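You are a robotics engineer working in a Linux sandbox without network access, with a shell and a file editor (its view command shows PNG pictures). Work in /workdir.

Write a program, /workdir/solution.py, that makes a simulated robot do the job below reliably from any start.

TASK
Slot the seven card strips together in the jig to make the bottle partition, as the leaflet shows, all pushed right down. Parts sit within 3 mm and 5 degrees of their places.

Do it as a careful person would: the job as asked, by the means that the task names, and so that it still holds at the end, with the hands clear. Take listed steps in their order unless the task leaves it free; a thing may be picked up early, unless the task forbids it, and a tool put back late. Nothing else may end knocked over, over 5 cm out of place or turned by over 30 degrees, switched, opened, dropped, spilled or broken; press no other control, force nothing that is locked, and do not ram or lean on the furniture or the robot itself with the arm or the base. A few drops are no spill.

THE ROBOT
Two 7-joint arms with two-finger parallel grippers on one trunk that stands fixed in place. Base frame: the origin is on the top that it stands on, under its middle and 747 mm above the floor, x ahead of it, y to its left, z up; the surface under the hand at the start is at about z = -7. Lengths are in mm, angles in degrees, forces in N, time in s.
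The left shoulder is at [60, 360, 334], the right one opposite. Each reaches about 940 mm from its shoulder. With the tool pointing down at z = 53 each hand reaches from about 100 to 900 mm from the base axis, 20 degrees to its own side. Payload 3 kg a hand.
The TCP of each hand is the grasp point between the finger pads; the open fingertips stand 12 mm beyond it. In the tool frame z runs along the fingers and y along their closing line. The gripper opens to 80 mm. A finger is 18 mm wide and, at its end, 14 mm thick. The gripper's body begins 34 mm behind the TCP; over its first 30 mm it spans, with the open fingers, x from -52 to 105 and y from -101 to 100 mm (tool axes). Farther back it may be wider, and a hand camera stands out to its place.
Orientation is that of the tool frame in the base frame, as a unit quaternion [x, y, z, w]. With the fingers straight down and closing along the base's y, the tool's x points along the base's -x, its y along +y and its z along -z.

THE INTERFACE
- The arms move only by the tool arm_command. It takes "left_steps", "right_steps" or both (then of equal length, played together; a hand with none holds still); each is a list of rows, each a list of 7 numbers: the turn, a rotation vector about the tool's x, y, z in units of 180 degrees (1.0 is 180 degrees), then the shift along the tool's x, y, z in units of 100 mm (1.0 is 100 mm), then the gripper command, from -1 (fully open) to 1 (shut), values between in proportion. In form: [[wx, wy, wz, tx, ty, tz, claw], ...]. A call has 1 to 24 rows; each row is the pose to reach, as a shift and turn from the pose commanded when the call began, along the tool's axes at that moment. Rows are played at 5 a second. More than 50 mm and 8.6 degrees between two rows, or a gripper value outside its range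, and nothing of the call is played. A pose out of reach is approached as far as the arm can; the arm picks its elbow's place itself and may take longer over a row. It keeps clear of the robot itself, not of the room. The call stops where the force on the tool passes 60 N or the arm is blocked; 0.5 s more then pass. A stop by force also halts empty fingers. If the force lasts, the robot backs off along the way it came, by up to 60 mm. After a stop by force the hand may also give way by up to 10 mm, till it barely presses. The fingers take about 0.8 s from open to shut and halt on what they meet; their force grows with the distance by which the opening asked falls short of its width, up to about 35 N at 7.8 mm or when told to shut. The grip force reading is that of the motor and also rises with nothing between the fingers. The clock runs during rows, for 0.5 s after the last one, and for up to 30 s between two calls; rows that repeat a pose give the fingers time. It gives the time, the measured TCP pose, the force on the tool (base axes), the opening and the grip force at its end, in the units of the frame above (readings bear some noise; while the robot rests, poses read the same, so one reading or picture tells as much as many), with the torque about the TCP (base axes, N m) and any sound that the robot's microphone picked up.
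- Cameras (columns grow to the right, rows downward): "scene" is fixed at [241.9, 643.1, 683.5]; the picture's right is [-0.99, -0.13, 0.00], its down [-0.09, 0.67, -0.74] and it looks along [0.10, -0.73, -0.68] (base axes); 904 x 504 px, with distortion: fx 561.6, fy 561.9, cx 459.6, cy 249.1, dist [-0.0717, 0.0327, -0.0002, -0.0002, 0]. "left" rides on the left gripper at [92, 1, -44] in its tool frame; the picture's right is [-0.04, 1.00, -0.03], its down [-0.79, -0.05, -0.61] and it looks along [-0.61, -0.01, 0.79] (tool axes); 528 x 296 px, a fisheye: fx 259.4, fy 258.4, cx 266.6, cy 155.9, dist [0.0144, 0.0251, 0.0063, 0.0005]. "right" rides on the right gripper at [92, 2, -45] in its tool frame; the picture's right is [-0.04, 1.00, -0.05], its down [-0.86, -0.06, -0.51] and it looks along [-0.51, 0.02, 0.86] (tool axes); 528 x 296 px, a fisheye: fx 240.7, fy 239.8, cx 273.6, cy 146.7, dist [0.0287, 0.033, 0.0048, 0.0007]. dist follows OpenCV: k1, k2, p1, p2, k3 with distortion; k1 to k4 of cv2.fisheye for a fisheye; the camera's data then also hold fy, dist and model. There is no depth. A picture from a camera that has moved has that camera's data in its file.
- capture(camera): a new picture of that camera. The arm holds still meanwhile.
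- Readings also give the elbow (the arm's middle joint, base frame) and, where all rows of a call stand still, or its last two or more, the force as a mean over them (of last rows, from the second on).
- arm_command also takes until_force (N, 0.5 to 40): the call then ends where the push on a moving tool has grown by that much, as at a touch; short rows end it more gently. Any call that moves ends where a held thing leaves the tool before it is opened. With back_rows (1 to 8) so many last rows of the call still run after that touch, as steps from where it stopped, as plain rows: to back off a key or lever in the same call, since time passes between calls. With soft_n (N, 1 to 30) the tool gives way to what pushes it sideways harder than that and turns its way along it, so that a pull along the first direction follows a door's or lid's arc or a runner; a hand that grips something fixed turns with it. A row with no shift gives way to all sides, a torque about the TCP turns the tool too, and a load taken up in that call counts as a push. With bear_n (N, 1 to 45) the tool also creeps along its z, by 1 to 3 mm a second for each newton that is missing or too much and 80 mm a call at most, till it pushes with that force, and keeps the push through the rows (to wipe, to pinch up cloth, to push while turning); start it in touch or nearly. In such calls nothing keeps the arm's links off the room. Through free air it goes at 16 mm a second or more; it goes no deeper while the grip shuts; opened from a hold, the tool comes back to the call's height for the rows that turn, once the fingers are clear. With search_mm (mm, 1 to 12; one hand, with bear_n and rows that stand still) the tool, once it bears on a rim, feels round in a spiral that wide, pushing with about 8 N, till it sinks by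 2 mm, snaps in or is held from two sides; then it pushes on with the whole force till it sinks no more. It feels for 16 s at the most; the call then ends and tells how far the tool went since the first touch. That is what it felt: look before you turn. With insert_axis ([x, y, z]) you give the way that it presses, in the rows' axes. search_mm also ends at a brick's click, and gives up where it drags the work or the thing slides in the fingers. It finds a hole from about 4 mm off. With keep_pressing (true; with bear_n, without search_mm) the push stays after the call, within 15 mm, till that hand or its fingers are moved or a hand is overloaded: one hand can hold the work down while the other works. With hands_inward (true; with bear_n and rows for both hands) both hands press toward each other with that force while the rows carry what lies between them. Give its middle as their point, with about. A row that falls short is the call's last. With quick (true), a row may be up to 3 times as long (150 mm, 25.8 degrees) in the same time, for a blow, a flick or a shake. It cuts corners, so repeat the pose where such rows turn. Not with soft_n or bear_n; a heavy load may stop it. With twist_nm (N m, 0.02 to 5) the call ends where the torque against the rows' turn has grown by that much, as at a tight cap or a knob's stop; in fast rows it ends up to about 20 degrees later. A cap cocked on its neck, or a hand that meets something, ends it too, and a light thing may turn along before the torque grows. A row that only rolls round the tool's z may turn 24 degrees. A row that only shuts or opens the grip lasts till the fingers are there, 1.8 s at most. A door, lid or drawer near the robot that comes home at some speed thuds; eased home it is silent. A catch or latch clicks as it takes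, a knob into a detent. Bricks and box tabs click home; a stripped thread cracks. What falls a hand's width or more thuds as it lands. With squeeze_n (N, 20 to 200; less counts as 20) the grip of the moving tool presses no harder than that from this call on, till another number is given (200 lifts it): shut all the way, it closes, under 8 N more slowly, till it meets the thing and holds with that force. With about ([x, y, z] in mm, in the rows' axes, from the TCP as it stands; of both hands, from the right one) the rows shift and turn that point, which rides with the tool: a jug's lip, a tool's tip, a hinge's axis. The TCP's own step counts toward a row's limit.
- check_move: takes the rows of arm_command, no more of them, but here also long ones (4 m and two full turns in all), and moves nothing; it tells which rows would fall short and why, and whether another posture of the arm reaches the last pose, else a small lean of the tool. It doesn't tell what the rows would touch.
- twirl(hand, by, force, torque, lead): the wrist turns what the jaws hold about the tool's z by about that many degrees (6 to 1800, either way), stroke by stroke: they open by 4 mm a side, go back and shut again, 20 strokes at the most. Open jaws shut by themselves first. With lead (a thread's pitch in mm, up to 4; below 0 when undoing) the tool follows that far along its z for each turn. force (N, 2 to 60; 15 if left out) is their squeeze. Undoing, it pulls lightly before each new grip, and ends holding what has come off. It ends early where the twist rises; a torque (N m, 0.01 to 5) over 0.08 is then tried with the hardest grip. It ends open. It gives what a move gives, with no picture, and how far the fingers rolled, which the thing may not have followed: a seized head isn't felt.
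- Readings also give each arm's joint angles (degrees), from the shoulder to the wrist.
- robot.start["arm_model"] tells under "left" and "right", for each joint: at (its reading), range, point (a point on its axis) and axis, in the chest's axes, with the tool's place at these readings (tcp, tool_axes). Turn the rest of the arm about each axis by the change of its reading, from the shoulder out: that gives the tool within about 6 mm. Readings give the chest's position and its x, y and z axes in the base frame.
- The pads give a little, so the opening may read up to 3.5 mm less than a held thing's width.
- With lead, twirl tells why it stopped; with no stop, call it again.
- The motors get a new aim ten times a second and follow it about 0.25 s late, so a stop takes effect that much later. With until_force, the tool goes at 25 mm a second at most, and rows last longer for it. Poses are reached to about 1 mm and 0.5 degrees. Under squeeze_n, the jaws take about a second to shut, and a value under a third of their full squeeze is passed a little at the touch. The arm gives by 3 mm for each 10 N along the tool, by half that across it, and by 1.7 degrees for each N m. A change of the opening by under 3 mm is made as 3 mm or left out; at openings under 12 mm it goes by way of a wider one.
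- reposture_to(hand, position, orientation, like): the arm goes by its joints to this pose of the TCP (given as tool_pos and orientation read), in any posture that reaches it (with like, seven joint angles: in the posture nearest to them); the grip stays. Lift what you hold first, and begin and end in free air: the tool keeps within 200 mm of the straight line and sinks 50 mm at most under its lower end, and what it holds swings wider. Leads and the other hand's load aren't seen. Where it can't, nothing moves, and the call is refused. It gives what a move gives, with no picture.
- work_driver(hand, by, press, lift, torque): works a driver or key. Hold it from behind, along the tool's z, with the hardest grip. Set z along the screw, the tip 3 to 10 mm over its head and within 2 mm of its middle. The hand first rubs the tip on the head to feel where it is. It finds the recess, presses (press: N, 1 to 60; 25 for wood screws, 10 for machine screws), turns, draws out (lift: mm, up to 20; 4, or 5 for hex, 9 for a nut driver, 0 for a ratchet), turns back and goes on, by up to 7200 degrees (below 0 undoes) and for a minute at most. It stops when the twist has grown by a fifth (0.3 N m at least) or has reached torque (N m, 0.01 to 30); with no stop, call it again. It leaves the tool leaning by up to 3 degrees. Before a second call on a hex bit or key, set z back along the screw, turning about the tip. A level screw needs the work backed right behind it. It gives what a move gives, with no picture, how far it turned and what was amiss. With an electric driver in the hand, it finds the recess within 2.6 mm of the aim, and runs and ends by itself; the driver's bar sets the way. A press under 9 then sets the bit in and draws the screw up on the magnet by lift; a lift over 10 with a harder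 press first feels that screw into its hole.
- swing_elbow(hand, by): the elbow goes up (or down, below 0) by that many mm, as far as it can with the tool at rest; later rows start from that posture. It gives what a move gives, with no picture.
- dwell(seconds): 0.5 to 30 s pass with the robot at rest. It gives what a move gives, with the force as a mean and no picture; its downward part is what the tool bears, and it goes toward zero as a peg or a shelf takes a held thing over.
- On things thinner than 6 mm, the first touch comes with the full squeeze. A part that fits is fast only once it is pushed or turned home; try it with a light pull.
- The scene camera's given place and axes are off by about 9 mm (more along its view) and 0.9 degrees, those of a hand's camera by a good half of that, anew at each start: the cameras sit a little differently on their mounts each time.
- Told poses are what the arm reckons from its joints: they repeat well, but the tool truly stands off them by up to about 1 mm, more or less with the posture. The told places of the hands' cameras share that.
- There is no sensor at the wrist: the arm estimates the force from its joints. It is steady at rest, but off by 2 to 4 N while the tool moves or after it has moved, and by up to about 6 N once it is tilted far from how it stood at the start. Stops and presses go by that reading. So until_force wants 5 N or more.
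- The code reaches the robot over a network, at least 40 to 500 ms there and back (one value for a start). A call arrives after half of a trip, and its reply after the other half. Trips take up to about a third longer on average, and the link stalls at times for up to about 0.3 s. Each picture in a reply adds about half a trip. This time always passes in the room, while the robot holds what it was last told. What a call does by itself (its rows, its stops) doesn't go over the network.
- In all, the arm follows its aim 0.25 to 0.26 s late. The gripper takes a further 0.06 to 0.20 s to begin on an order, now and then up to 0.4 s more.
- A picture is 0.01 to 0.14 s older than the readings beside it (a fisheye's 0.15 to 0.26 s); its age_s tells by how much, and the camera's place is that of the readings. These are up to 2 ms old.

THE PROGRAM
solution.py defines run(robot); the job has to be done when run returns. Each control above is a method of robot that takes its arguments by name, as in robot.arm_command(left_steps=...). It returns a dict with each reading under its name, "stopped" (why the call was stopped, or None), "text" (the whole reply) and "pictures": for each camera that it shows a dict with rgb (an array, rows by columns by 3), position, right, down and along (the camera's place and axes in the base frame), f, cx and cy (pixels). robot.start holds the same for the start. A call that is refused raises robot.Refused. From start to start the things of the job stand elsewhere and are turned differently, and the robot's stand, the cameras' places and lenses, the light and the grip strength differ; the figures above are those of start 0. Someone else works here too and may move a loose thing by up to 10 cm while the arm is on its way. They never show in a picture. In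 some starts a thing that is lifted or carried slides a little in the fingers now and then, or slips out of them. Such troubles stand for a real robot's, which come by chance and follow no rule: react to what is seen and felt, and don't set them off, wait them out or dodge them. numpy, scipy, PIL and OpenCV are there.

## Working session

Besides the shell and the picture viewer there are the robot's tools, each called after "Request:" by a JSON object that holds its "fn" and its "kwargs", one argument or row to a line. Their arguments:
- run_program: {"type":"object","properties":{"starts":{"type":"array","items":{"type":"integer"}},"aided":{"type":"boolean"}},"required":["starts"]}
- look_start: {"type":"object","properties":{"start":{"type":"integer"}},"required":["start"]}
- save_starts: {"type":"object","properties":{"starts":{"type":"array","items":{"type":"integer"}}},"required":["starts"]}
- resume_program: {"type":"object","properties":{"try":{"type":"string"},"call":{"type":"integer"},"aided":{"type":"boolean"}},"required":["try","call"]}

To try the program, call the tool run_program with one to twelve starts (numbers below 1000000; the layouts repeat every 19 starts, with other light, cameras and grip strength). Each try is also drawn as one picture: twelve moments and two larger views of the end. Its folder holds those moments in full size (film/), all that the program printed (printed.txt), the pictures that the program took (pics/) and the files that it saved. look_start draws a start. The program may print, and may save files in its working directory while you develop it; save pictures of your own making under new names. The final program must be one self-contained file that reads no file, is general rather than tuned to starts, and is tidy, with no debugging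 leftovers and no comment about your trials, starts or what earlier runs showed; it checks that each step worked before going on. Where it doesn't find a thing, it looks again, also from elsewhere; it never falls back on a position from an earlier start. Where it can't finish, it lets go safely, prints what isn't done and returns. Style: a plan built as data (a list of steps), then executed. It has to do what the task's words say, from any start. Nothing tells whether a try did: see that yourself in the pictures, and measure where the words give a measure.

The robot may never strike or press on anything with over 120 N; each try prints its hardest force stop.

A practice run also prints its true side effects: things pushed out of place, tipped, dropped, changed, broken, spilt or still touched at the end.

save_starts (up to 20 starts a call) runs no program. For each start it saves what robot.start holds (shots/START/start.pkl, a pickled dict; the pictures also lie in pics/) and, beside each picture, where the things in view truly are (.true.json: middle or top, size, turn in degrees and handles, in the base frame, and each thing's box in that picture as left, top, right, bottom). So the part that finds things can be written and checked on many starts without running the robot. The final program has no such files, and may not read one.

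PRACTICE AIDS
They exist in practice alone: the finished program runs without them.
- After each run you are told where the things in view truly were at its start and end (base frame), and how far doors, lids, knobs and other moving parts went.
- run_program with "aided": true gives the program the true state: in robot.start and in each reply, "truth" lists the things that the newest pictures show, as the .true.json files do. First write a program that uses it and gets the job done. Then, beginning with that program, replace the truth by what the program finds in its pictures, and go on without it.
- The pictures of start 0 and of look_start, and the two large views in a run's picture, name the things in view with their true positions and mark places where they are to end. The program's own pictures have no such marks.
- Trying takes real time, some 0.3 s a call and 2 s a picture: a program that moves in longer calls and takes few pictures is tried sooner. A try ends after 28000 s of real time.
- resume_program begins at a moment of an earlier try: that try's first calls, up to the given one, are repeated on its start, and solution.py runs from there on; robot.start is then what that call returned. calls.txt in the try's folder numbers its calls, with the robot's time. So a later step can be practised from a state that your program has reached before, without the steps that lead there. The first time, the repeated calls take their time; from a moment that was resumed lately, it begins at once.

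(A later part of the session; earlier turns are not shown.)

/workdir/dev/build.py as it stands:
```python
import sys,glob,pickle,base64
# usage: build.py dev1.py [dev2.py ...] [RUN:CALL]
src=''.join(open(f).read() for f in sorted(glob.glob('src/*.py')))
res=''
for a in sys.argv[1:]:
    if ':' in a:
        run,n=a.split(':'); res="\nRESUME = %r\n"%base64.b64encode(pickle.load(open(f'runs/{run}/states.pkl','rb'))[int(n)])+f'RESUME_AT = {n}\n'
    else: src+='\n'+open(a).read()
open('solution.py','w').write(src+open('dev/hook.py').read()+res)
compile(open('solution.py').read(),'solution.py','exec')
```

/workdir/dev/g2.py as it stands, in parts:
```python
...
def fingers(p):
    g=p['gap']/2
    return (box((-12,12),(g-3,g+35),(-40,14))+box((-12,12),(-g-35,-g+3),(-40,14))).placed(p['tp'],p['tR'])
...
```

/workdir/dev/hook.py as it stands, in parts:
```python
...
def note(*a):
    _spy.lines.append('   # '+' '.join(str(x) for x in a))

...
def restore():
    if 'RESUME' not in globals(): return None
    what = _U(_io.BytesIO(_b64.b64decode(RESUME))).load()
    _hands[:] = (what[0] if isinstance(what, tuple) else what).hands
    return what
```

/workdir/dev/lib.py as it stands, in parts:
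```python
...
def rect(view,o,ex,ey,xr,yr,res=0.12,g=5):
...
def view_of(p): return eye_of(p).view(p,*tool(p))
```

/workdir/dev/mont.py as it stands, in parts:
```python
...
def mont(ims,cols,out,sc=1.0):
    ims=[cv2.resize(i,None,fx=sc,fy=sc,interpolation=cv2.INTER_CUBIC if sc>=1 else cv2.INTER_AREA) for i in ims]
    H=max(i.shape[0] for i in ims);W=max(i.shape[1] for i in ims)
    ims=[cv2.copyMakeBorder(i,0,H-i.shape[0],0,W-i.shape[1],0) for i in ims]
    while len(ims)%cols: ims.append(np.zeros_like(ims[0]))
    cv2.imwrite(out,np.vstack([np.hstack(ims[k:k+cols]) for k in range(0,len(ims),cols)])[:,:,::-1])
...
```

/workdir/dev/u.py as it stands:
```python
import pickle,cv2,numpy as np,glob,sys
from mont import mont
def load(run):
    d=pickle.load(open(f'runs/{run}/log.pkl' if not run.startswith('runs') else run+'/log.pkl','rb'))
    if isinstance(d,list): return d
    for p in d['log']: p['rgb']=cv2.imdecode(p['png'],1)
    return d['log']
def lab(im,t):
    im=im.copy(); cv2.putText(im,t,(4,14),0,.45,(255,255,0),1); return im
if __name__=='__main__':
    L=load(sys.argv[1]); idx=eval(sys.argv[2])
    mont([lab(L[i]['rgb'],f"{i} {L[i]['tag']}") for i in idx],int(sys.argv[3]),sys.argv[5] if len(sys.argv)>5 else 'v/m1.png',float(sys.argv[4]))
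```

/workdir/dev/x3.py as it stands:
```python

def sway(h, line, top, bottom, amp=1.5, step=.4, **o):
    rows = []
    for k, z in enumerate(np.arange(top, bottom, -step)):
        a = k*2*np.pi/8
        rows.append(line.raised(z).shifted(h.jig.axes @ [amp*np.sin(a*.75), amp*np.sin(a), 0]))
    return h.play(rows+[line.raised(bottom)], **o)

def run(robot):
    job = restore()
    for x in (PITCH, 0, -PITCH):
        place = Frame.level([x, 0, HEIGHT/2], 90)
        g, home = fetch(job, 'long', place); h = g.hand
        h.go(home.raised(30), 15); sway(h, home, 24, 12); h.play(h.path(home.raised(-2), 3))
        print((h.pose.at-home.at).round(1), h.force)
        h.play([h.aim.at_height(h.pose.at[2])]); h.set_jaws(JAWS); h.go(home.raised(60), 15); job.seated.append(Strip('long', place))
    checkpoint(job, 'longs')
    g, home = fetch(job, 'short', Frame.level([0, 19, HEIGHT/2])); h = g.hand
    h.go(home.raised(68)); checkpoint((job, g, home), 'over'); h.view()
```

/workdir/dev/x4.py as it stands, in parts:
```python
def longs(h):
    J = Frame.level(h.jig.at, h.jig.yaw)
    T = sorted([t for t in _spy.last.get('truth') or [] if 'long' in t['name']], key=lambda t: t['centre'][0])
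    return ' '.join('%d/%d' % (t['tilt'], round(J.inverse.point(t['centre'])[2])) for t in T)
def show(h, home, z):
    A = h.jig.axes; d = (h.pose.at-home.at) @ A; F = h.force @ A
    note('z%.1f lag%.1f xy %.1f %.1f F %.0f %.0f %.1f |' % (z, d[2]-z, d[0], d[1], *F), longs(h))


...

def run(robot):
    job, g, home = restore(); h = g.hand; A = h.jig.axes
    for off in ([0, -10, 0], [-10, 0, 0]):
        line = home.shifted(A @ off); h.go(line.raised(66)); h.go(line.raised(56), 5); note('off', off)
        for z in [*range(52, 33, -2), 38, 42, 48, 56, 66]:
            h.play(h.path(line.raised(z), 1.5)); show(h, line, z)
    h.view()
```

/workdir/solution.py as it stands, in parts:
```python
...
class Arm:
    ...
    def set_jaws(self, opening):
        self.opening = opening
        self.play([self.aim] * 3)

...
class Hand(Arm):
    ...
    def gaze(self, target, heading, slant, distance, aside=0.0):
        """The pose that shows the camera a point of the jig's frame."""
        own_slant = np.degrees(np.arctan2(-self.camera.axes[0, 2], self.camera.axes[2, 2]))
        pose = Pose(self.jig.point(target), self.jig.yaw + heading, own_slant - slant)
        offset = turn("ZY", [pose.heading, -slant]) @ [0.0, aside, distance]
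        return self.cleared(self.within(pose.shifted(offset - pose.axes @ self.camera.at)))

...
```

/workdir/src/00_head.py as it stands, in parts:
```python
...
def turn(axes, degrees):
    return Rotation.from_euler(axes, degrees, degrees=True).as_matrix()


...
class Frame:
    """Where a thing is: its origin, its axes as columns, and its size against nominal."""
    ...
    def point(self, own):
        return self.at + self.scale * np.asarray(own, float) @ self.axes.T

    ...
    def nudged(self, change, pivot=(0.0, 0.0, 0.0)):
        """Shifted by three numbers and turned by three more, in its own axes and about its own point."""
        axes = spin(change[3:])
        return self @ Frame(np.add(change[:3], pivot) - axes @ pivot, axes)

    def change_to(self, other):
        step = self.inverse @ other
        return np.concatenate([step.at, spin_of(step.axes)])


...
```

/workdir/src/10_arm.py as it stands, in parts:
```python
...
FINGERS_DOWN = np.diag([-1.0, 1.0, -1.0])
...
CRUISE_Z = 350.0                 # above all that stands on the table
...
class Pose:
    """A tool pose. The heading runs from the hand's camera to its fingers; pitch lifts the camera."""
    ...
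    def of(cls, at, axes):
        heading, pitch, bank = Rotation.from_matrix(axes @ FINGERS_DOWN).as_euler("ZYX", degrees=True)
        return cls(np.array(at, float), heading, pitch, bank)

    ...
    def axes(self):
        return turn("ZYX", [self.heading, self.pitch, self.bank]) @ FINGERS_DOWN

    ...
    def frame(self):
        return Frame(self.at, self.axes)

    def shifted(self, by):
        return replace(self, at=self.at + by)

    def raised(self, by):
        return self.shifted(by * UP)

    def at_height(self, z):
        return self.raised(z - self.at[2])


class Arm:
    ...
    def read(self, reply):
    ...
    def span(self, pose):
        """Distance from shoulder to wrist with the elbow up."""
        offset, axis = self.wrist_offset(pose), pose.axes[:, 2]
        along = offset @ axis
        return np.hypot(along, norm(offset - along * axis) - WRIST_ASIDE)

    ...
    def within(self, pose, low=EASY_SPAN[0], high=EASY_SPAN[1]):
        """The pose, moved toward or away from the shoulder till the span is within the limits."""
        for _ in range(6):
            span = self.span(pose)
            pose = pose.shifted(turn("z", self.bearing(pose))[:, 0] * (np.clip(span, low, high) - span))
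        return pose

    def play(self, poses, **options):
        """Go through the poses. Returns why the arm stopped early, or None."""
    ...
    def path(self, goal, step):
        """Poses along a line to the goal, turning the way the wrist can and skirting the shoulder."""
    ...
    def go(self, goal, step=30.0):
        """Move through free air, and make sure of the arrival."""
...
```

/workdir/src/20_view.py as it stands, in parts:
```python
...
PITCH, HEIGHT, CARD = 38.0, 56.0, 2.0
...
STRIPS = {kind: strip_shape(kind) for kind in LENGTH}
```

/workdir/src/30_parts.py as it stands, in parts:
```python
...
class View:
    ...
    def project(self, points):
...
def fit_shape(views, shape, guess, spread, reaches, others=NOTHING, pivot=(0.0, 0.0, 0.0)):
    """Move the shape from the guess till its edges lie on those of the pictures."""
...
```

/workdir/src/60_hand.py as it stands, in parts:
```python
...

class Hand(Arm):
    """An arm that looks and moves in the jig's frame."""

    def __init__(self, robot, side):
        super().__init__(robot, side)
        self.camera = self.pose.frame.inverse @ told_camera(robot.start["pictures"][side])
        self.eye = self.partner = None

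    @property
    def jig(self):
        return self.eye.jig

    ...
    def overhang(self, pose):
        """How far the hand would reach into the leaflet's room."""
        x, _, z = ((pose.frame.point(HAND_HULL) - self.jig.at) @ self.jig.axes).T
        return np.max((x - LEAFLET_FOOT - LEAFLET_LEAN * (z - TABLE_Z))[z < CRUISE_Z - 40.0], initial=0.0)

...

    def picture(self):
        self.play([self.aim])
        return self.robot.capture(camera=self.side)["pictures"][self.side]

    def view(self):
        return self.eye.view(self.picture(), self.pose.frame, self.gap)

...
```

```bash
cd /workdir && grep -v "#" runs/022_start18/trace.txt | cut -c1-190 | head -18
```

```text
81 t270 arm r [17.3 7.7 107.6] h0.0 p0.0 b0.1 F[0.3 2.4 0.2] g1.9 in[-18.1 0.2 -16.7] t0 NEWl[-35.8 -0.1 26.9] y89 t0 NEWl[-0.2 0.9 26.9] y89 t0 NEWl[35.7 0.9 26.9] y89 t0 NEWs[0.3 201.0 22.
82 t272 arm r [17.4 8.4 98.4] h0.0 p0.0 b0.1 F[-0.8 1.2 -2.6] g1.9 in[-17.4 0.7 -16.5] t0   
83 t273 arm r [17.7 8.2 94.7] h0.0 p0.0 b0.1 F[-0.1 0.4 -1.7] g1.9 in[-17.7 0.9 -16.8] t0   
84 t274 arm r [17.8 8.4 92.3] h0.0 p0.0 b0.1 F[2.3 -0.6 3.0] g1.9 in[-17.8 0.7 -16.4] t0   
85 t275 arm r [17.7 8.1 90.9] h0.1 p0.2 b-0.4 F[1.2 1.7 5.6] g1.9 in[-17.4 0.1 -16.0] t0   
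86 t276 arm r [18.2 8.0 89.7] h0.0 p-0.0 b-0.3 F[1.8 5.6 1.8] g1.9 in[-18.0 0.1 -16.8] t0   
87 t278 arm r [18.6 8.3 89.3] h0.0 p0.1 b-0.4 F[3.3 0.5 10.6] g1.9 in[-17.4 0.0 -16.4] t0 NEWl[-34.9 0.1 26.9] y89 t2   
88 t279 arm r [19.4 8.2 88.8] h-0.1 p0.2 b-0.1 F[5.5 -1.5 15.4] g1.9 in[-18.2 0.1 -15.9] t0   
89 t280 arm r [20.1 8.4 88.5] h0.0 p0.3 b-0.2 F[6.4 -1.0 16.5] g1.9 in[-17.9 0.1 -16.6] t0   
90 t281 arm r [20.0 9.0 86.8] h0.0 p0.3 b-0.2 F[8.0 -1.2 15.2] g1.9 in[-17.9 -0.4 -15.9] t1 NEWl[1.0 0.1 26.9] y89 t2 NEWl[36.9 0.1 26.9] y89 t2   
91 t282 arm r [20.1 9.4 84.2] h0.0 p0.3 b-0.2 F[6.7 -0.9 14.9] g1.9 in[-18.2 0.2 -16.3] t1   
92 t283 arm r [20.3 9.3 82.6] h0.0 p0.3 b-0.2 F[7.6 -0.0 15.5] g1.9 in[-18.3 0.2 -15.7] t0   
93 t285 arm r [19.6 9.0 82.7] h-0.1 p-0.1 b-0.2 F[5.1 4.1 5.3] g1.9 in[-17.7 0.5 -15.8] t0   
94 t286 arm r [18.0 8.2 84.1] h-0.1 p-0.2 b0.0 F[2.6 2.6 -0.8] g1.9 in[-18.0 0.9 -16.2] t1   
95 t288 arm r [18.0 7.8 90.3] h-0.1 p-0.2 b0.0 F[0.5 1.4 -0.3] g1.9 in[-17.8 0.3 -16.4] t1 NEWl[-35.8 -0.1 31.9] y89 t1   
96 t290 arm r [17.7 7.9 98.2] h-0.1 p-0.1 b-0.1 F[0.4 -0.1 0.6] g1.9 in[-17.5 0.2 -16.3] t0 NEWl[-35.8 -0.1 39.9] y89 t1   
97 t292 arm r [17.5 7.4 107.9] h0.0 p-0.1 b-0.2 F[2.1 0.5 -0.2] g1.9 in[-18.3 0.5 -16.0] t0 NEWl[-35.6 -1.1 49.9] y89 t1   
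98 t293 arm r [7.1 17.5 108.1] h0.0 p-0.1 b-0.2 F[0.9 2.0 0.1] g1.9 in[-18.3 0.3 -16.2] t0 NEWl[-46.1 8.8 49.9] y89 t1   
```

```bash
cd /workdir && python3 - <<'EOF'
s=open('dev/x4.py').read()
s=s[:s.index('def run')]+'''
def run(robot):
    global SHOWT; SHOWT = True
    job, g, home = restore(); h = g.hand; A = h.jig.axes; o = h.partner
    line = home.shifted(A @ [0, 48, 0]); h.go(line.raised(66)); h.go(line.raised(56), 5)
    spot = Pose(o.jig.point([-20, 190, 45]), o.jig.yaw-90, -75)
    o.go(o.within(spot.shifted(A @ [0, 120, 0]).at_height(CRUISE_Z))); o.go(spot.shifted(A @ [0, 30, 80])); o.go(spot, 15)
    for z in [56, 50, 46, 42, 38, 34, 42, 56]:
        h.play(h.path(line.raised(z), 1.5)); show(h, line, z); robot.tag = str(z); h.view(); o.view()
'''
open('dev/x4.py','w').write(s)
EOF
python3 dev/build.py dev/job1.py dev/x1.py dev/x3.py dev/x4.py 018_start18:80
python3 - <<'EOF'
import cv2,glob
f=sorted(glob.glob('/workdir/runs/022_start18/film/*'));print(f[:3],len(f))
a=cv2.imread(f[6]);print(a.shape); cv2.imwrite('/workdir/v/m1.png',a)
EOF
```

```text
['/workdir/runs/022_start18/film/00_268s.png', '/workdir/runs/022_start18/film/01_268s.png', '/workdir/runs/022_start18/film/02_268s.png'] 12
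(400, 640, 3)
```

View /workdir/v/m1.png

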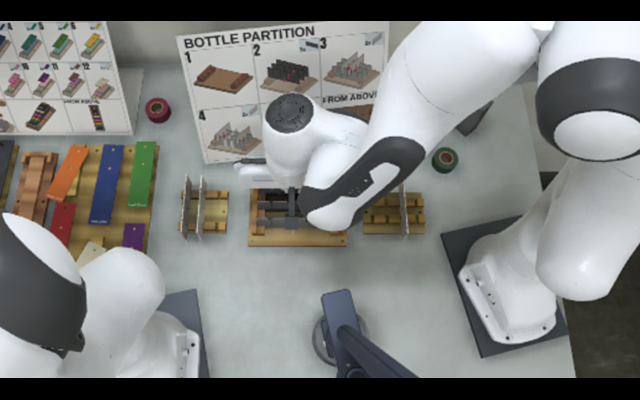

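```bash
cd /workdir && python3 - <<'EOF'
s=open('dev/x4.py').read()
s=s[:s.index('def run')]+'''
def run(robot):
    job, g, home = restore(); h = g.hand; A = h.jig.axes; P = PITCH*h.jig.scale
    for off in ([-P, -10, 0], [-10, 0, 0], [P, -10, 0], [0, -10, 0]):
        line = home.shifted(A @ off); h.go(line.raised(66)); h.go(line.raised(56), 5); note('off', off)
        for z in [50, 47, 44, 41, 37, 44, 56]:
            h.play(h.path(line.raised(z), 1.5)); show(h, line, z); robot.tag = str(z); h.view()
        if any(int(x.split('/')[1]) > 29 for x in longs(h).split()): break
'''
s=s.replace("longs(h))\n","longs(h), (np.array(_spy.last[h.side+'_torque']) @ A).round(1))\n",1)
open('dev/x4.py','w').write(s)
EOF
python3 dev/build.py dev/job1.py dev/x1.py dev/x3.py dev/x4.py 018_start18:80
```

```text
(no output)
```

Request:
{"fn": "resume_program", "kwargs": {
  "try": "018_start18",
  "call": 161,
  "aided": true
}}

```text
start 18: the program ran to its end; ended at 293 s after 23 calls; force stops 0; side effects: part short is still touched; picture: runs/023_start18/film.png
truly, at the start (base frame, mm): long strip middle [210.0, -219.0, 24.0], turned -13.0 degrees; long strip middle [237.0, -129.0, 24.0], turned 167.0 degrees; long strip middle [230.0, -160.0, 24.0], turned -13.0 degrees; short strip middle [317.0, 220.0, 24.0], turned 167.0 degrees; short strip middle [310.0, 189.0, 24.0], turned -13.0 degrees; short strip middle [223.0, -191.0, 24.0], turned -13.0 degrees; short strip middle [324.0, 251.0, 24.0], turned -13.0 degrees; spine cloth roll middle [585.0, 287.0, 3.0], turned -122.0 degrees; green swatch middle [429.0, 339.0, 9.0], turned -103.0 degrees; blue swatch middle [423.0, 416.0, 9.0], turned -104.0 degrees; leaflet middle [502.0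, -9.0, 118.0], turned -95.0 degrees; leaflet middle [673.0, 528.0, 118.0], turned -103.0 degrees; orange swatch middle [467.0, 499.0, 9.0], turned -120.0 degrees; cut board pile middle [454.0, -371.0, 47.0], turned 29.0 degrees; spine cloth roll middle [318.0, -323.0, 3.0], turned -150.0 degrees; purple swatch middle [269.0, 375.0, 9.0], turned -103.0 degrees
truly, at the end (base frame, mm): long strip middle [237.0, 32.0, 44.0], turned -102.0 degrees; long strip middle [272.0, 24.0, 28.0], turned 77.0 degrees; long strip middle [307.0, 17.0, 28.0], turned -103.0 degrees; short strip middle [317.0, 220.0, 24.0], turned 167.0 degrees; short strip middle [238.0, 40.0, 83.0], turned -13.0 degrees; short strip middle [223.0, -191.0, 24.0], turned -13.0 degrees; short strip middle [324.0, 251.0, 24.0], turned -13.0 degrees; leaflet middle [502.0, -9.0, 118.0], turned -95.0 degrees; purple swatch middle [269.0, 375.0, 9.0], turned -103.0 degrees; red swatch middle [336.0, 521.0, 9.0], turned -105.0 degrees; green swatch middle [429.0, 339.0, 9.0], turned -103.0 degrees; orange swatch middle [467.0, 499.0, 9.0], turned -120.0 degrees; title cover middle [325.0, 697.0, 10.0], turned -103.0 degrees; spine cloth roll middle [318.0, -323.0, 3.0], turned -150.0 degrees; binding nut middle [241.0, 567.0, -4.0], turned 103.0 degrees; blue swatch middle [423.0, 416.0, 9.0], turned -104.0 degrees
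real 42 cpu 0
```

```bash
cd /workdir && grep " # " $(ls -d runs/* | tail -1)/trace.txt | cut -c5-
```

```text
 off [np.float64(-35.61506673199728), -10, 0]
 z50.0 lag0.1 xy -0.1 0.1 F 0 1 0.9 | 0/27 0/27 0/27 [-0.1  0.1  0.1]
 z47.0 lag1.4 xy 0.1 0.3 F 1 -1 4.9 | 0/27 0/27 0/27 [-0.   0.3  0. ]
 z44.0 lag2.7 xy 0.5 1.2 F 2 -2 4.9 | 0/27 0/27 0/27 [-0.   0.4 -0. ]
 z41.0 lag3.0 xy 0.6 0.9 F 1 1 10.0 | 0/27 0/27 0/27 [-0.   0.3  0. ]
 z37.0 lag3.2 xy 0.8 1.2 F 1 0 7.3 | 0/27 0/27 0/27 [-0.2  0.  -0. ]
 z44.0 lag-1.1 xy 0.0 -0.1 F 2 3 0.2 | 2/30 1/27 0/27 [-0.1  0.3 -0. ]
 z56.0 lag-0.4 xy -0.1 -0.4 F 1 -0 -0.8 | 2/43 0/27 0/27 [ 0.1  0.2 -0.1]
```

```bash
cd /workdir; grep -o "plan.*\| g[0-3]\.[0-9]" runs/018_start18/trace.txt | uniq -c; grep -o "plan.*\| g[0-3]\.[0-9]" runs/021_start18/trace.txt | uniq -c; python3 - <<'EOF'
exec(open('dev/lib.py').read())
L=load('023_start18'); print(len(L))
ims=[]
for p in L:
    v=view_of(p); c=v.project(np.array([-38,8.,50])).astype(int)
    im=(255*(p['rgb']/255)**.6).astype(np.uint8)[max(0,c[1]-50):c[1]+50,c[0]-50:c[0]+50]
    ims.append(lab(cv2.resize(im,(400,400),interpolation=cv2.INTER_CUBIC),p['tag']))
mont(ims[:6],3,'v/m1.png',1)
EOF
```

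```text
      1 plan long [   0.37 -201.72   24.53] left 0 0 0 180 0.4
      9  g1.9
      1 plan long [   0.33 -167.84   24.55] left 0 0 0 180 0.6
      9  g1.9
      1 plan long [  -6.47 -267.85   24.18] left 0 0 0 180 0.7
      9  g1.9
      1 plan short [  0.1  179.39  24.26] right 19.0 0 0 0 0.9
      6  g1.9
     19  g1.9
      1 plan short [   0.05 -235.67   24.58] left 19.0 0 0 0 1.0
     28  g1.9
      1 plan short [ -0.01 213.45  24.65] right 19.0 0 0 0 1.0
     22  g1.9
      1 plan short [  0.13 246.93  24.08] right 19.0 0 0 0 1.4
     21  g1.9
7
```

View /workdir/v/m1.png

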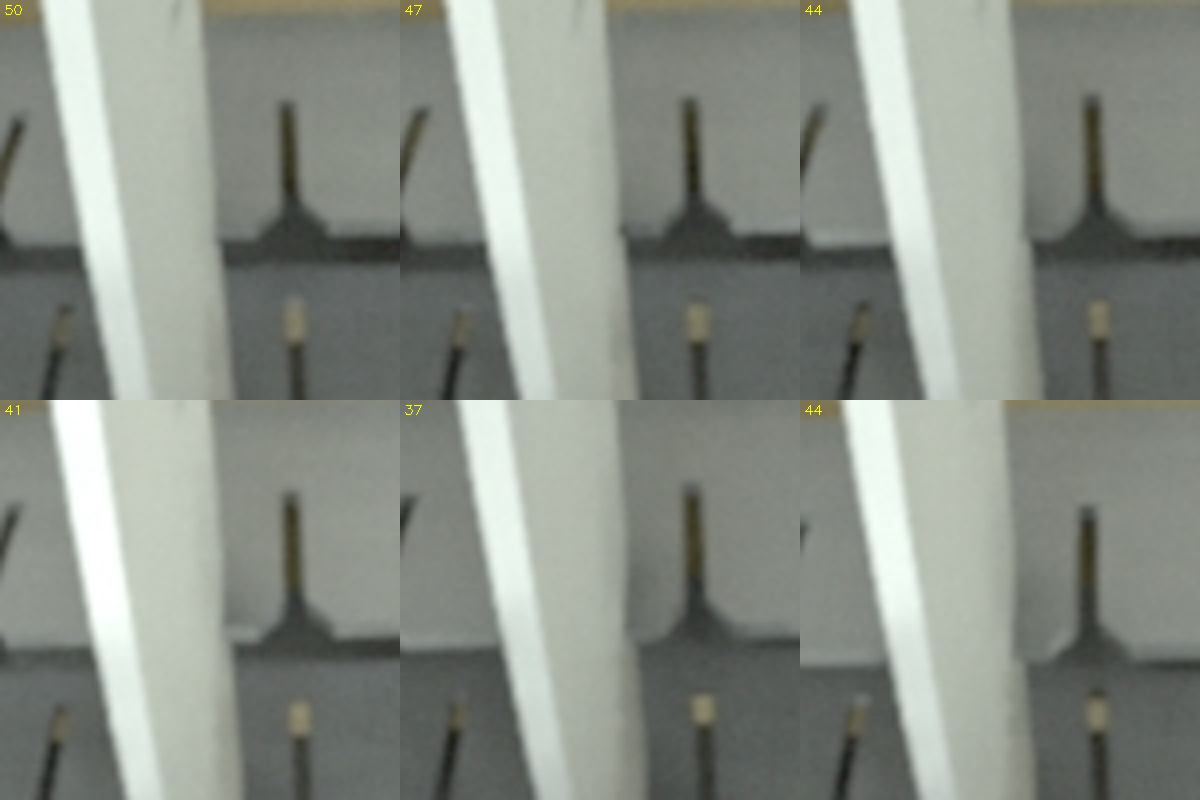

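```bash
cd /workdir && python3 - <<'EOF'
exec(open('dev/lib.py').read())
L=load('023_start18')
ims=[]
for p,X in [(L[0],-38),(L[0],0),(L[0],38),(load('018_start18')[-1],38)]:
    v=view_of(p); print(v.camera.at)
    for Y in (-19,19):
        ims.append(rect(v,np.array([X-1,Y,0.]),[0,1,0],[0,0,1],(-10,10),(22,60),0.1))
mont(ims,8,'v/m1.png',1)
EOF
```

```text
[-113.85   17.98  149.69]
[-113.85   17.98  149.69]
[-113.85   17.98  149.69]
[-75.65  28.44 168.81]
```

View /workdir/v/m1.png

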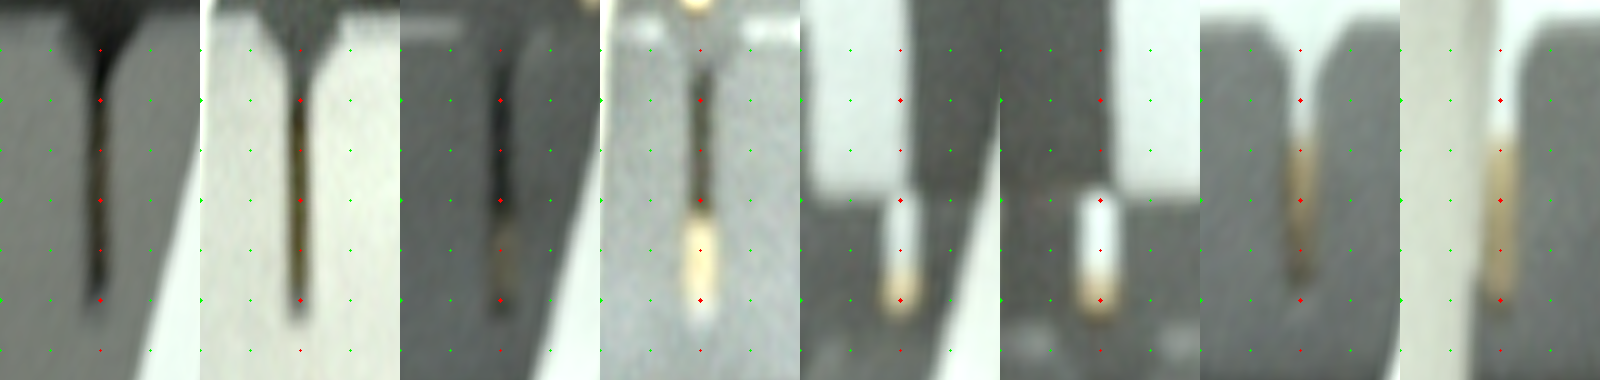

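```bash
cd /workdir && python3 - <<'EOF'
s=open('dev/x4.py').read()
s=s[:s.index('def run')]+'''
def run(robot):
    job, g, home = restore(); h = g.hand; A = h.jig.axes; P = PITCH*h.jig.scale
    for off in ([P, -10, 0], [P+10, 0, 0], [P, 0, 0], [P+1, -10, 0], [P-1, -10, 0], [P+1, 1, 0]):
        line = home.shifted(A @ off); h.go(line.raised(66)); h.go(line.raised(56), 5); note('off', np.round(off, 1))
        for z in [47, 42, 37, 56]:
            h.play(h.path(line.raised(z), 1.5)); show(h, line, z)
        if any(int(x.split('/')[1]) > 29 for x in longs(h).split()): break
'''
open('dev/x4.py','w').write(s)
EOF
python3 dev/build.py dev/job1.py dev/x1.py dev/x3.py dev/x4.py 018_start18:80
```

```text
(no output)
```

Request:
{"fn": "resume_program", "kwargs": {
  "try": "018_start18",
  "call": 161,
  "aided": true
}}

```text
start 18: the program ran to its end; ended at 281 s after 6 calls; force stops 0; side effects: part short is still touched; picture: runs/024_start18/film.png
truly, at the start (base frame, mm): long strip middle [210.0, -219.0, 24.0], turned -13.0 degrees; long strip middle [237.0, -129.0, 24.0], turned 167.0 degrees; long strip middle [230.0, -160.0, 24.0], turned -13.0 degrees; short strip middle [317.0, 220.0, 24.0], turned 167.0 degrees; short strip middle [310.0, 189.0, 24.0], turned -13.0 degrees; short strip middle [223.0, -191.0, 24.0], turned -13.0 degrees; short strip middle [324.0, 251.0, 24.0], turned -13.0 degrees; spine cloth roll middle [585.0, 287.0, 3.0], turned -122.0 degrees; green swatch middle [429.0, 339.0, 9.0], turned -103.0 degrees; blue swatch middle [423.0, 416.0, 9.0], turned -104.0 degrees; leaflet middle [502.0, -9.0, 118.0], turned -95.0 degrees; leaflet middle [673.0, 528.0, 118.0], turned -103.0 degrees; orange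 swatch middle [467.0, 499.0, 9.0], turned -120.0 degrees; cut board pile middle [454.0, -371.0, 47.0], turned 29.0 degrees; spine cloth roll middle [318.0, -323.0, 3.0], turned -150.0 degrees; purple swatch middle [269.0, 375.0, 9.0], turned -103.0 degrees
truly, at the end (base frame, mm): long strip middle [237.0, 32.0, 28.0], turned -103.0 degrees; long strip middle [272.0, 24.0, 41.0], turned 77.0 degrees; long strip middle [307.0, 17.0, 28.0], turned -103.0 degrees; short strip middle [317.0, 220.0, 24.0], turned 167.0 degrees; short strip middle [309.0, 25.0, 83.0], turned -13.0 degrees; short strip middle [223.0, -191.0, 24.0], turned -13.0 degrees; short strip middle [324.0, 251.0, 24.0], turned -13.0 degrees; leaflet middle [502.0, -9.0, 118.0], turned -95.0 degrees; green swatch middle [429.0, 339.0, 9.0], turned -103.0 degrees; red swatch middle [336.0, 521.0, 9.0], turned -105.0 degrees; spine cloth roll middle [318.0, -323.0, 3.0], turned -150.0 degrees; orange swatch middle [467.0, 499.0, 9.0], turned -120.0 degrees; title cover middle [325.0, 697.0, 10.0], turned -103.0 degrees; purple swatch middle [269.0, 375.0, 9.0], turned -103.0 degrees; spine cloth roll middle [585.0, 287.0, 3.0], turned -122.0 degrees; binding nut middle [241.0, 567.0, -4.0], turned 103.0 degrees
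real 19 cpu 0
```

```bash
cd /workdir && grep " # " $(ls -d runs/* | tail -1)/trace.txt | cut -c5-
```

```text
 off [ 35.6 -10.    0. ]
 z47.0 lag1.5 xy 0.3 0.6 F 1 -1 6.1 | 0/27 1/27 0/27 [0.  0.4 0.1]
 z42.0 lag4.0 xy 1.2 0.5 F 3 -0 10.2 | 0/27 1/27 0/27 [-0.   0.4  0.2]
 z37.0 lag4.4 xy 1.6 0.9 F 3 1 12.1 | 0/27 2/27 0/27 [-0.3  0.4  0.2]
 z56.0 lag-0.3 xy 0.3 0.4 F 0 1 -1.7 | 0/27 0/40 0/27 [-0.1  0.2  0.1]
```

```bash
cd /workdir && python3 - <<'EOF'
s=open('dev/x4.py').read()
s=s[:s.index('def run')]+'''
def run(robot):
    job, g, home = restore(); h = g.hand; A = h.jig.axes; P = PITCH*h.jig.scale
    line = home.shifted(A @ [0, 52, 0]); h.go(line.raised(66)); h.go(line.raised(56), 5)
    for z in [47, 42, 37, 41]:
        h.play(h.path(line.raised(z), 1.5)); show(h, line, z)
    h.set_jaws(14); h.go(line.raised(110), 10); show(h, line, z)
    for X in (-38, 0, 38):
        h.go(h.gaze([X, 75, 50], 90, 58, 150)); h.view(); h.go(h.gaze([X, 75, 50], 90, 58, 120)); h.view(); h.view()
'''
open('dev/x4.py','w').write(s)
EOF
python3 dev/build.py dev/job1.py dev/x1.py dev/x3.py dev/x4.py 018_start18:80
sed -i 's/58, 150/50, 150/; s/58, 120/48, 115/' solution.py
```

```text
(no output)
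```

Request:
{"fn": "resume_program", "kwargs": {
  "try": "018_start18",
  "call": 161,
  "aided": true
}}

```text
start 18: the program ran to its end; ended at 292 s after 14 calls; force stops 0; side effects: part short is still touched; picture: runs/025_start18/film.png
truly, at the start (base frame, mm): long strip middle [210.0, -219.0, 24.0], turned -13.0 degrees; long strip middle [237.0, -129.0, 24.0], turned 167.0 degrees; long strip middle [230.0, -160.0, 24.0], turned -13.0 degrees; short strip middle [317.0, 220.0, 24.0], turned 167.0 degrees; short strip middle [310.0, 189.0, 24.0], turned -13.0 degrees; short strip middle [223.0, -191.0, 24.0], turned -13.0 degrees; short strip middle [324.0, 251.0, 24.0], turned -13.0 degrees; spine cloth roll middle [585.0, 287.0, 3.0], turned -122.0 degrees; green swatch middle [429.0, 339.0, 9.0], turned -103.0 degrees; blue swatch middle [423.0, 416.0, 9.0], turned -104.0 degrees; leaflet middle [502.0, -9.0, 118.0], turned -95.0 degrees; leaflet middle [673.0, 528.0, 118.0], turned -103.0 degrees; orange swatch middle [467.0, 499.0, 9.0], turned -120.0 degrees; cut board pile middle [454.0, -371.0, 47.0], turned 29.0 degrees; spine cloth roll middle [318.0, -323.0, 3.0], turned -150.0 degrees; purple swatch middle [269.0, 375.0, 9.0], turned -103.0 degrees
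truly, at the end (base frame, mm): long strip middle [239.0, 32.0, 28.0], turned -103.0 degrees; long strip middle [274.0, 24.0, 28.0], turned 77.0 degrees; long strip middle [308.0, 16.0, 28.0], turned -103.0 degrees; short strip middle [317.0, 220.0, 24.0], turned 167.0 degrees; short strip middle [292.0, 98.0, 65.0], turned -17.0 degrees; short strip middle [223.0, -191.0, 24.0], turned -13.0 degrees; short strip middle [324.0, 251.0, 24.0], turned -13.0 degrees; leaflet middle [502.0, -9.0, 118.0], turned -95.0 degrees; purple swatch middle [269.0, 375.0, 9.0], turned -103.0 degrees; green swatch middle [429.0, 339.0, 9.0], turned -103.0 degrees; red swatch middle [336.0, 521.0, 9.0], turned -105.0 degrees; blue swatch middle [423.0, 416.0, 9.0], turned -104.0 degrees; orange swatch middle [467.0, 499.0, 9.0], turned -120.0 degrees; title cover middle [325.0, 697.0, 10.0], turned -103.0 degrees; cream swatch middle [255.0, 468.0, 9.0], turned -127.0 degrees; spine cloth roll middle [585.0, 287.0, 3.0], turned -122.0 degrees
Traceback (most recent call last):
  File "solution.py", line 981, in run
    _run(spy)
    ~~~~^^^^^
  File "solution.py", line 930, in run
    h.go(h.gaze([X, 75, 50], 90, 50, 150)); h.view(); h.go(h.gaze([X, 75, 50], 90, 48, 115)); h.view(); h.view()
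                                                      ~~~~^^^^^^^^^^^^^^^^^^^^^^^^^^^^^^^^^^
  File "solution.py", line 232, in go
    raise Trouble(f"the {self.side} arm does not reach {goal.at.round()}")
<run_path>.Trouble: the right arm does not reach [259. 106.  99.]

real 28 cpu 0
```

```bash
cd /workdir && R=$(ls runs | tail -1); grep " # " runs/$R/trace.txt | cut -c5-; python3 - $R <<'EOF'
exec(open('dev/lib.py').read())
L=load(sys.argv[1])
ims=[]
for k in (1,2):
  for i,X in enumerate((-38,0,38)):
    v=view_of(L[3*i+k])
    ims.append(rect(v,np.array([X,73.5,0.]),[1,0,0],[0,0,1],(-14,14),(36,74),0.1))
mont(ims,3,'v/m1.png',1)
EOF
```

```text
 z47.0 lag1.7 xy 0.3 0.4 F -0 -0 5.8 | 0/27 0/27 0/27 [0.1 0.4 0.1]
 z42.0 lag4.8 xy 2.0 0.5 F 6 -2 11.9 | 3/27 1/27 1/27 [0.  0.6 0.1]
 z37.0 lag5.9 xy 2.6 0.9 F 8 -0 15.7 | 3/27 3/27 3/27 [-0.1  0.7  0.1]
 z41.0 lag2.3 xy 1.5 0.9 F 4 2 8.0 | 2/27 1/27 1/27 [0.  0.3 0. ]
 z41.0 lag68.4 xy -0.6 -0.5 F 2 1 -0.7 | 3/27 3/27 3/27 [-0.4  0.2  0.1]Traceback (most recent call last):
  File "<stdin>", line 6, in <module>
IndexError: list index out of range
```

View /workdir/v/m1.png

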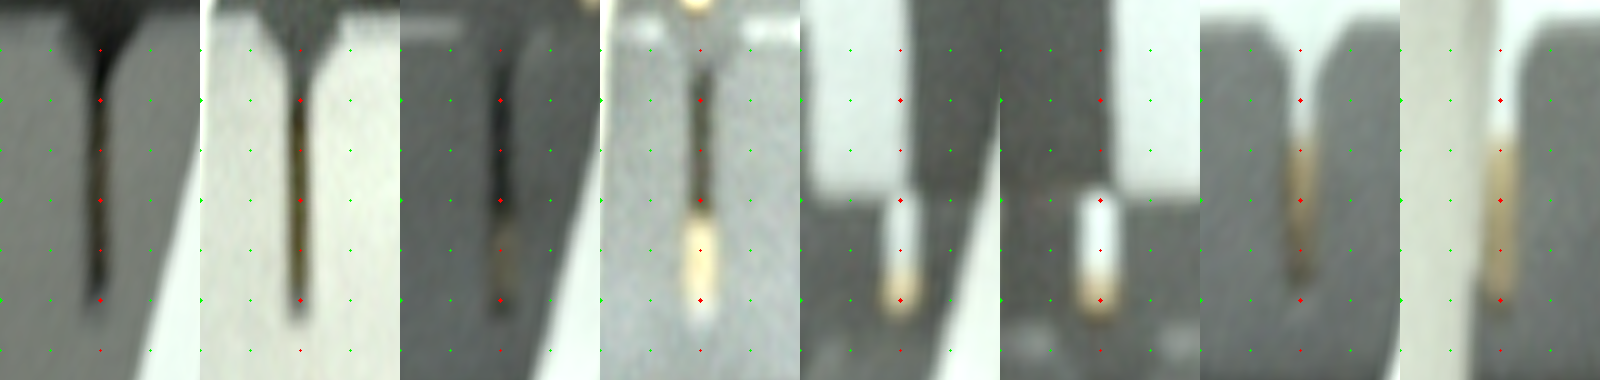

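```bash
cd /workdir && python3 - 025_start18 <<'EOF'
exec(open('dev/lib.py').read())
L=load(sys.argv[1]); v=view_of(L[0]); print(v.camera.at,[(t['centre'],t['tilt'],t['yaw']) for t in L[0]['truth'] if 'strip' in t['name']])
mont([rect(v,np.array([0,73.5,0.]),[1,0,0],[0,0,1],(-60,60),(30,75),0.1)],1,'v/m2.png',1)
EOF
```

```text
[-42.75 -52.17 155.37] [([239.0, 32.0, 28.0], 3, -103.0), ([273.0, 24.0, 28.0], 3, 77.0), ([308.0, 16.0, 28.0], 3, -103.0), ([317.0, 220.0, 24.0], 0, 167.0), ([291.0, 92.0, 70.0], 3, -13.0), ([223.0, -191.0, 24.0], 0, -13.0), ([324.0, 251.0, 24.0], 0, -13.0)]
```

View /workdir/v/m2.png

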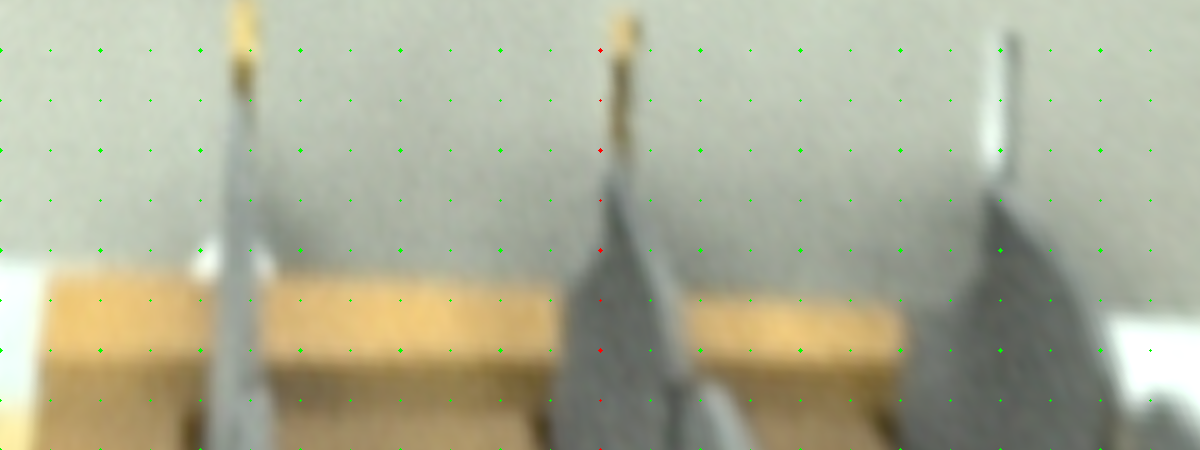

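```bash
cd /workdir && python3 - <<'EOF'
exec(open('dev/lib.py').read())
ims=[]
for r in ('014_start1','014_start5','014_start18'):
    L=load(r); P=[p for p in L if p['tag'].startswith(('gripped','over'))]
    print(r,[p['tag'][:18] for p in P])
    for p in P[-4:]:
        ims.append(lab((255*(p['rgb']/255)**.6).astype(np.uint8)[:,200:340].copy(),r[9:]+p['tag'][:9]))
mont(ims,6,'v/m1.png',1.6)
EOF
```

```text
014_start1 ['gripped long 0.393', 'over long 0.393493', 'gripped long -0.33', 'over long -0.33963', 'gripped long 0.084', 'over long 0.084054']
014_start5 ['gripped long 38.06', 'over long 38.06991', 'gripped long 38.67', 'over long 38.67659']
014_start18 ['gripped long 0.736', 'over long 0.736714', 'gripped long 0.609', 'over long 0.609158']
```

View /workdir/v/m1.png

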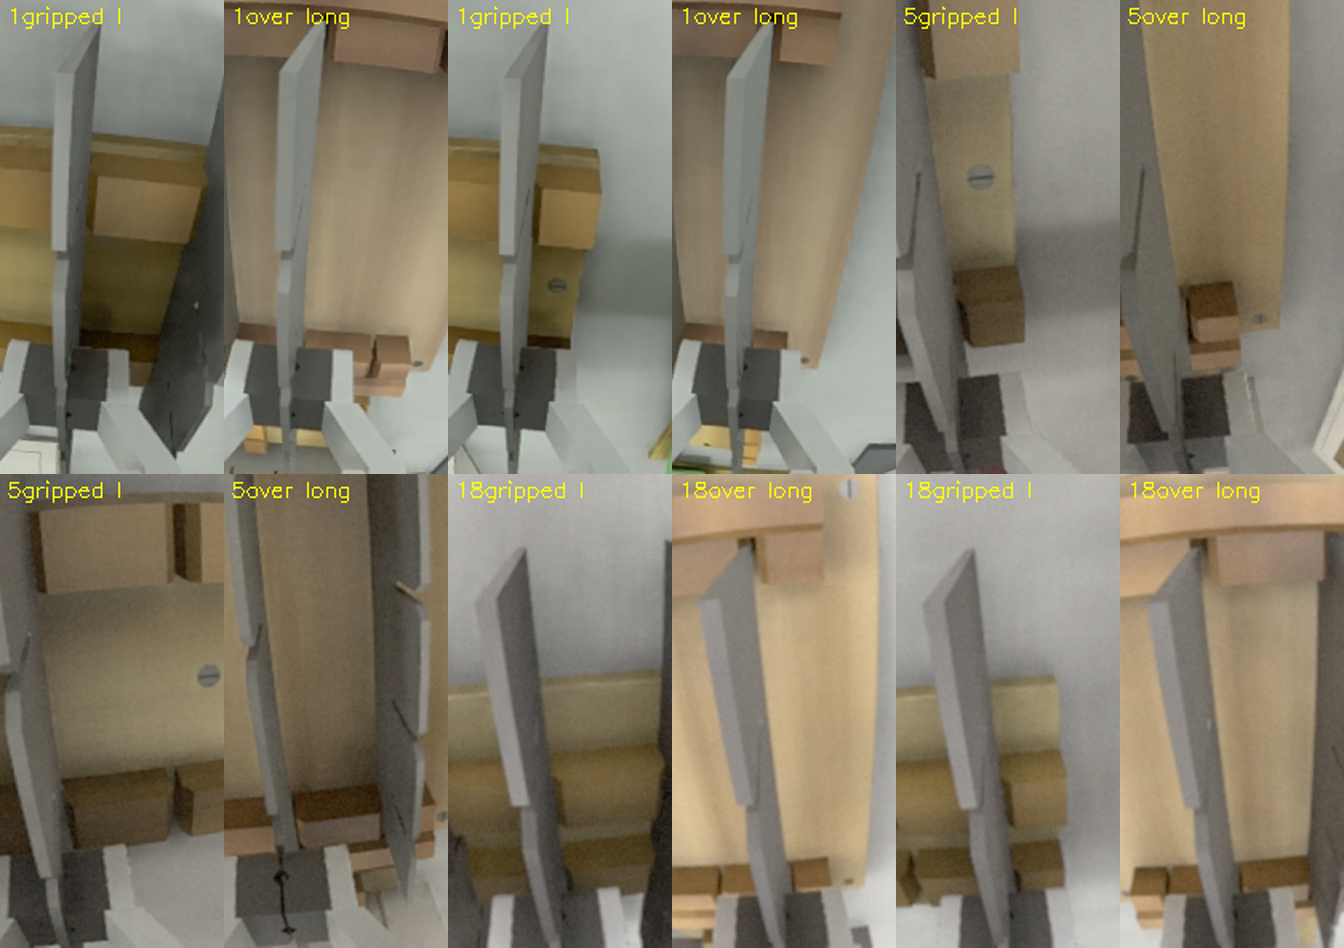

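```bash
cd /workdir && cat > src/70_load.py <<'EOF'


# ---------------------------------------------------------------- a strip in the hand

GRIP_DEPTH = 11.0       # of the TCP under the strip's top edge
JAWS = 14.0             # an opening that fits between neighbouring strips
LIFT = 90.0             # a carried strip clears all others

# The way down, in stages: till what height, at how many mm a row, and with what sway across and along the jig.
WAY_DOWN = {"long": [(12.0, 0.4, (2.0, 2.0)), (0.0, 1.5, (0.0, 0.0))],
            "short": [(41.0, 0.75, (0.0, 1.8)), (29.0, 1.2, (0.0, 0.0)), (17.0, 0.4, (0.0, 2.0)), (0.0, 0.75, (0.0, 1.0))]}
# What to do while a strip gets no further: by how much the aim may run ahead of it, and the sway.
COAXING = {"long": [(5.0, (0, 0)), (2.0, (3, 3)), (4.0, (3, 3)), (1.0, (4, 4)), (5.0, (3, 3))],
           "short": [(10.0, (0, 0)), (9.0, (0, 3)), (5.0, (0, 4)), (11.0, (2, 3)), (3.0, (3, 4)), (13.0, (0, 3.5))]}


class Slid(Trouble):
    """The strip is still in the fingers, but not where it was gripped."""


class Dropped(Trouble):
    """The strip has left the fingers."""


def half_turned(frame, turned):
    return frame.nudged([0, 0, 0, 0, 0, 180.0 * turned])


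@dataclass(frozen=True, eq=False)
class Grip:
    """A way to hold a strip: by which hand, where along it, and with what pitch of the tool."""
    hand: Hand
    kind: str
    along: float
    pitch: float

    @property
    def tool(self):
        """The tool in the strip's frame."""
        return Frame(np.array([self.along, 0.0, HEIGHT / 2 - GRIP_DEPTH]),
                     turn("y", self.pitch) @ FINGERS_DOWN, 1.0 / self.hand.jig.scale)

    def pose(self, frame):
        """The tool's pose that has the strip at this frame."""
        tool = self.hand.jig @ frame @ self.tool
        return Pose.of(tool.at, tool.axes)

    def cost(self, *frames):
        poses = [self.pose(frame) for frame in frames]
        strain = max(self.hand.strain(pose.raised(by)) for pose in poses for by in (0.0, LIFT))
        return (10.0 * strain + 100.0 * (strain > 1.0) + abs(self.pitch) / 10.0 + abs(self.along) / 10.0
                + sum(self.hand.overhang(pose) + abs(self.hand.span(pose) - 470.0) / 300.0 for pose in poses))

    def measure(self):
        """How far the hand's camera shows the strip off its place in the fingers, and how well it shows it."""
        view, meant = self.hand.view(), self.hand.tool @ self.tool.inverse
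        fit = fit_shape([view], STRIPS[self.kind], meant, (1.5, 0.5, 2, 0.3, 2, 0.3), (6, 4, 3, 2, 1.5),
                        pivot=self.tool.at)
        return meant.change_to(fit.frame), fit.support

    def check(self, at_first):
        if self.hand.gap < 0.3:
            raise Dropped(f"a {self.kind} strip slipped out of the fingers")
        (first_change, first_support), (change, support) = at_first, self.measure()
        along, _, down, _, tipped, _ = np.abs(change - first_change)
        note('inhand', change - first_change, round(first_support, 2), round(support, 2))
        if along > 2.0 or down > 3.5 or tipped > 1.3 or support < 0.7 * first_support:
            raise Slid(f"a {self.kind} strip slid in the fingers")

    def work_down(self, home):
        """Ease the strip down to its place, swaying it past the slots' mouths. Returns the height that is left."""
        hand, coaxing, stalls = self.hand, COAXING[self.kind], 0
        height = hand.pose.at[2] - home.at[2]
        while stalls < len(coaxing) and not (height < 3.0 and stalls):
            _, pace, sway = next(stage for stage in WAY_DOWN[self.kind] if max(height, 0.0) >= stage[0] * hand.jig.scale)
            lead, more_sway = coaxing[stalls]
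            level = max(hand.aim.at[2] - home.at[2] - 8 * pace, height - lead)
            hand.sway(home.raised(level), np.maximum(sway, more_sway))
            before, height = height, hand.pose.at[2] - home.at[2]
            stalls = stalls + 1 if before - height < 1.0 else 0
            note('down %.1f' % height, stalls)
        return height
EOF
python3 - <<'EOF'
s=open('/workdir/src/60_hand.py').read()
s=s.replace('''    def picture(self):''','''    def sway(self, goal, reach):
        """Sink or rise to the goal while swaying across and along the jig."""
        rise = self.aim.at[2] - goal.at[2]
        self.play([goal.shifted(self.jig.axes[:, :2] @ (reach * side)).raised(rise * (1.0 - row / len(SWAY)))
                   for row, side in enumerate(SWAY, 1)])

    def picture(self):''')
s=s.replace('''

class Hand(Arm):''','''SWAY = np.array([(1, 1), (0, 0), (-1, -1), (0, 0), (-1, 1), (0, 0), (1, -1), (0, 0)])


class Hand(Arm):''')
open('/workdir/src/60_hand.py','w').write(s)
EOF
```

```text
(no output)
```

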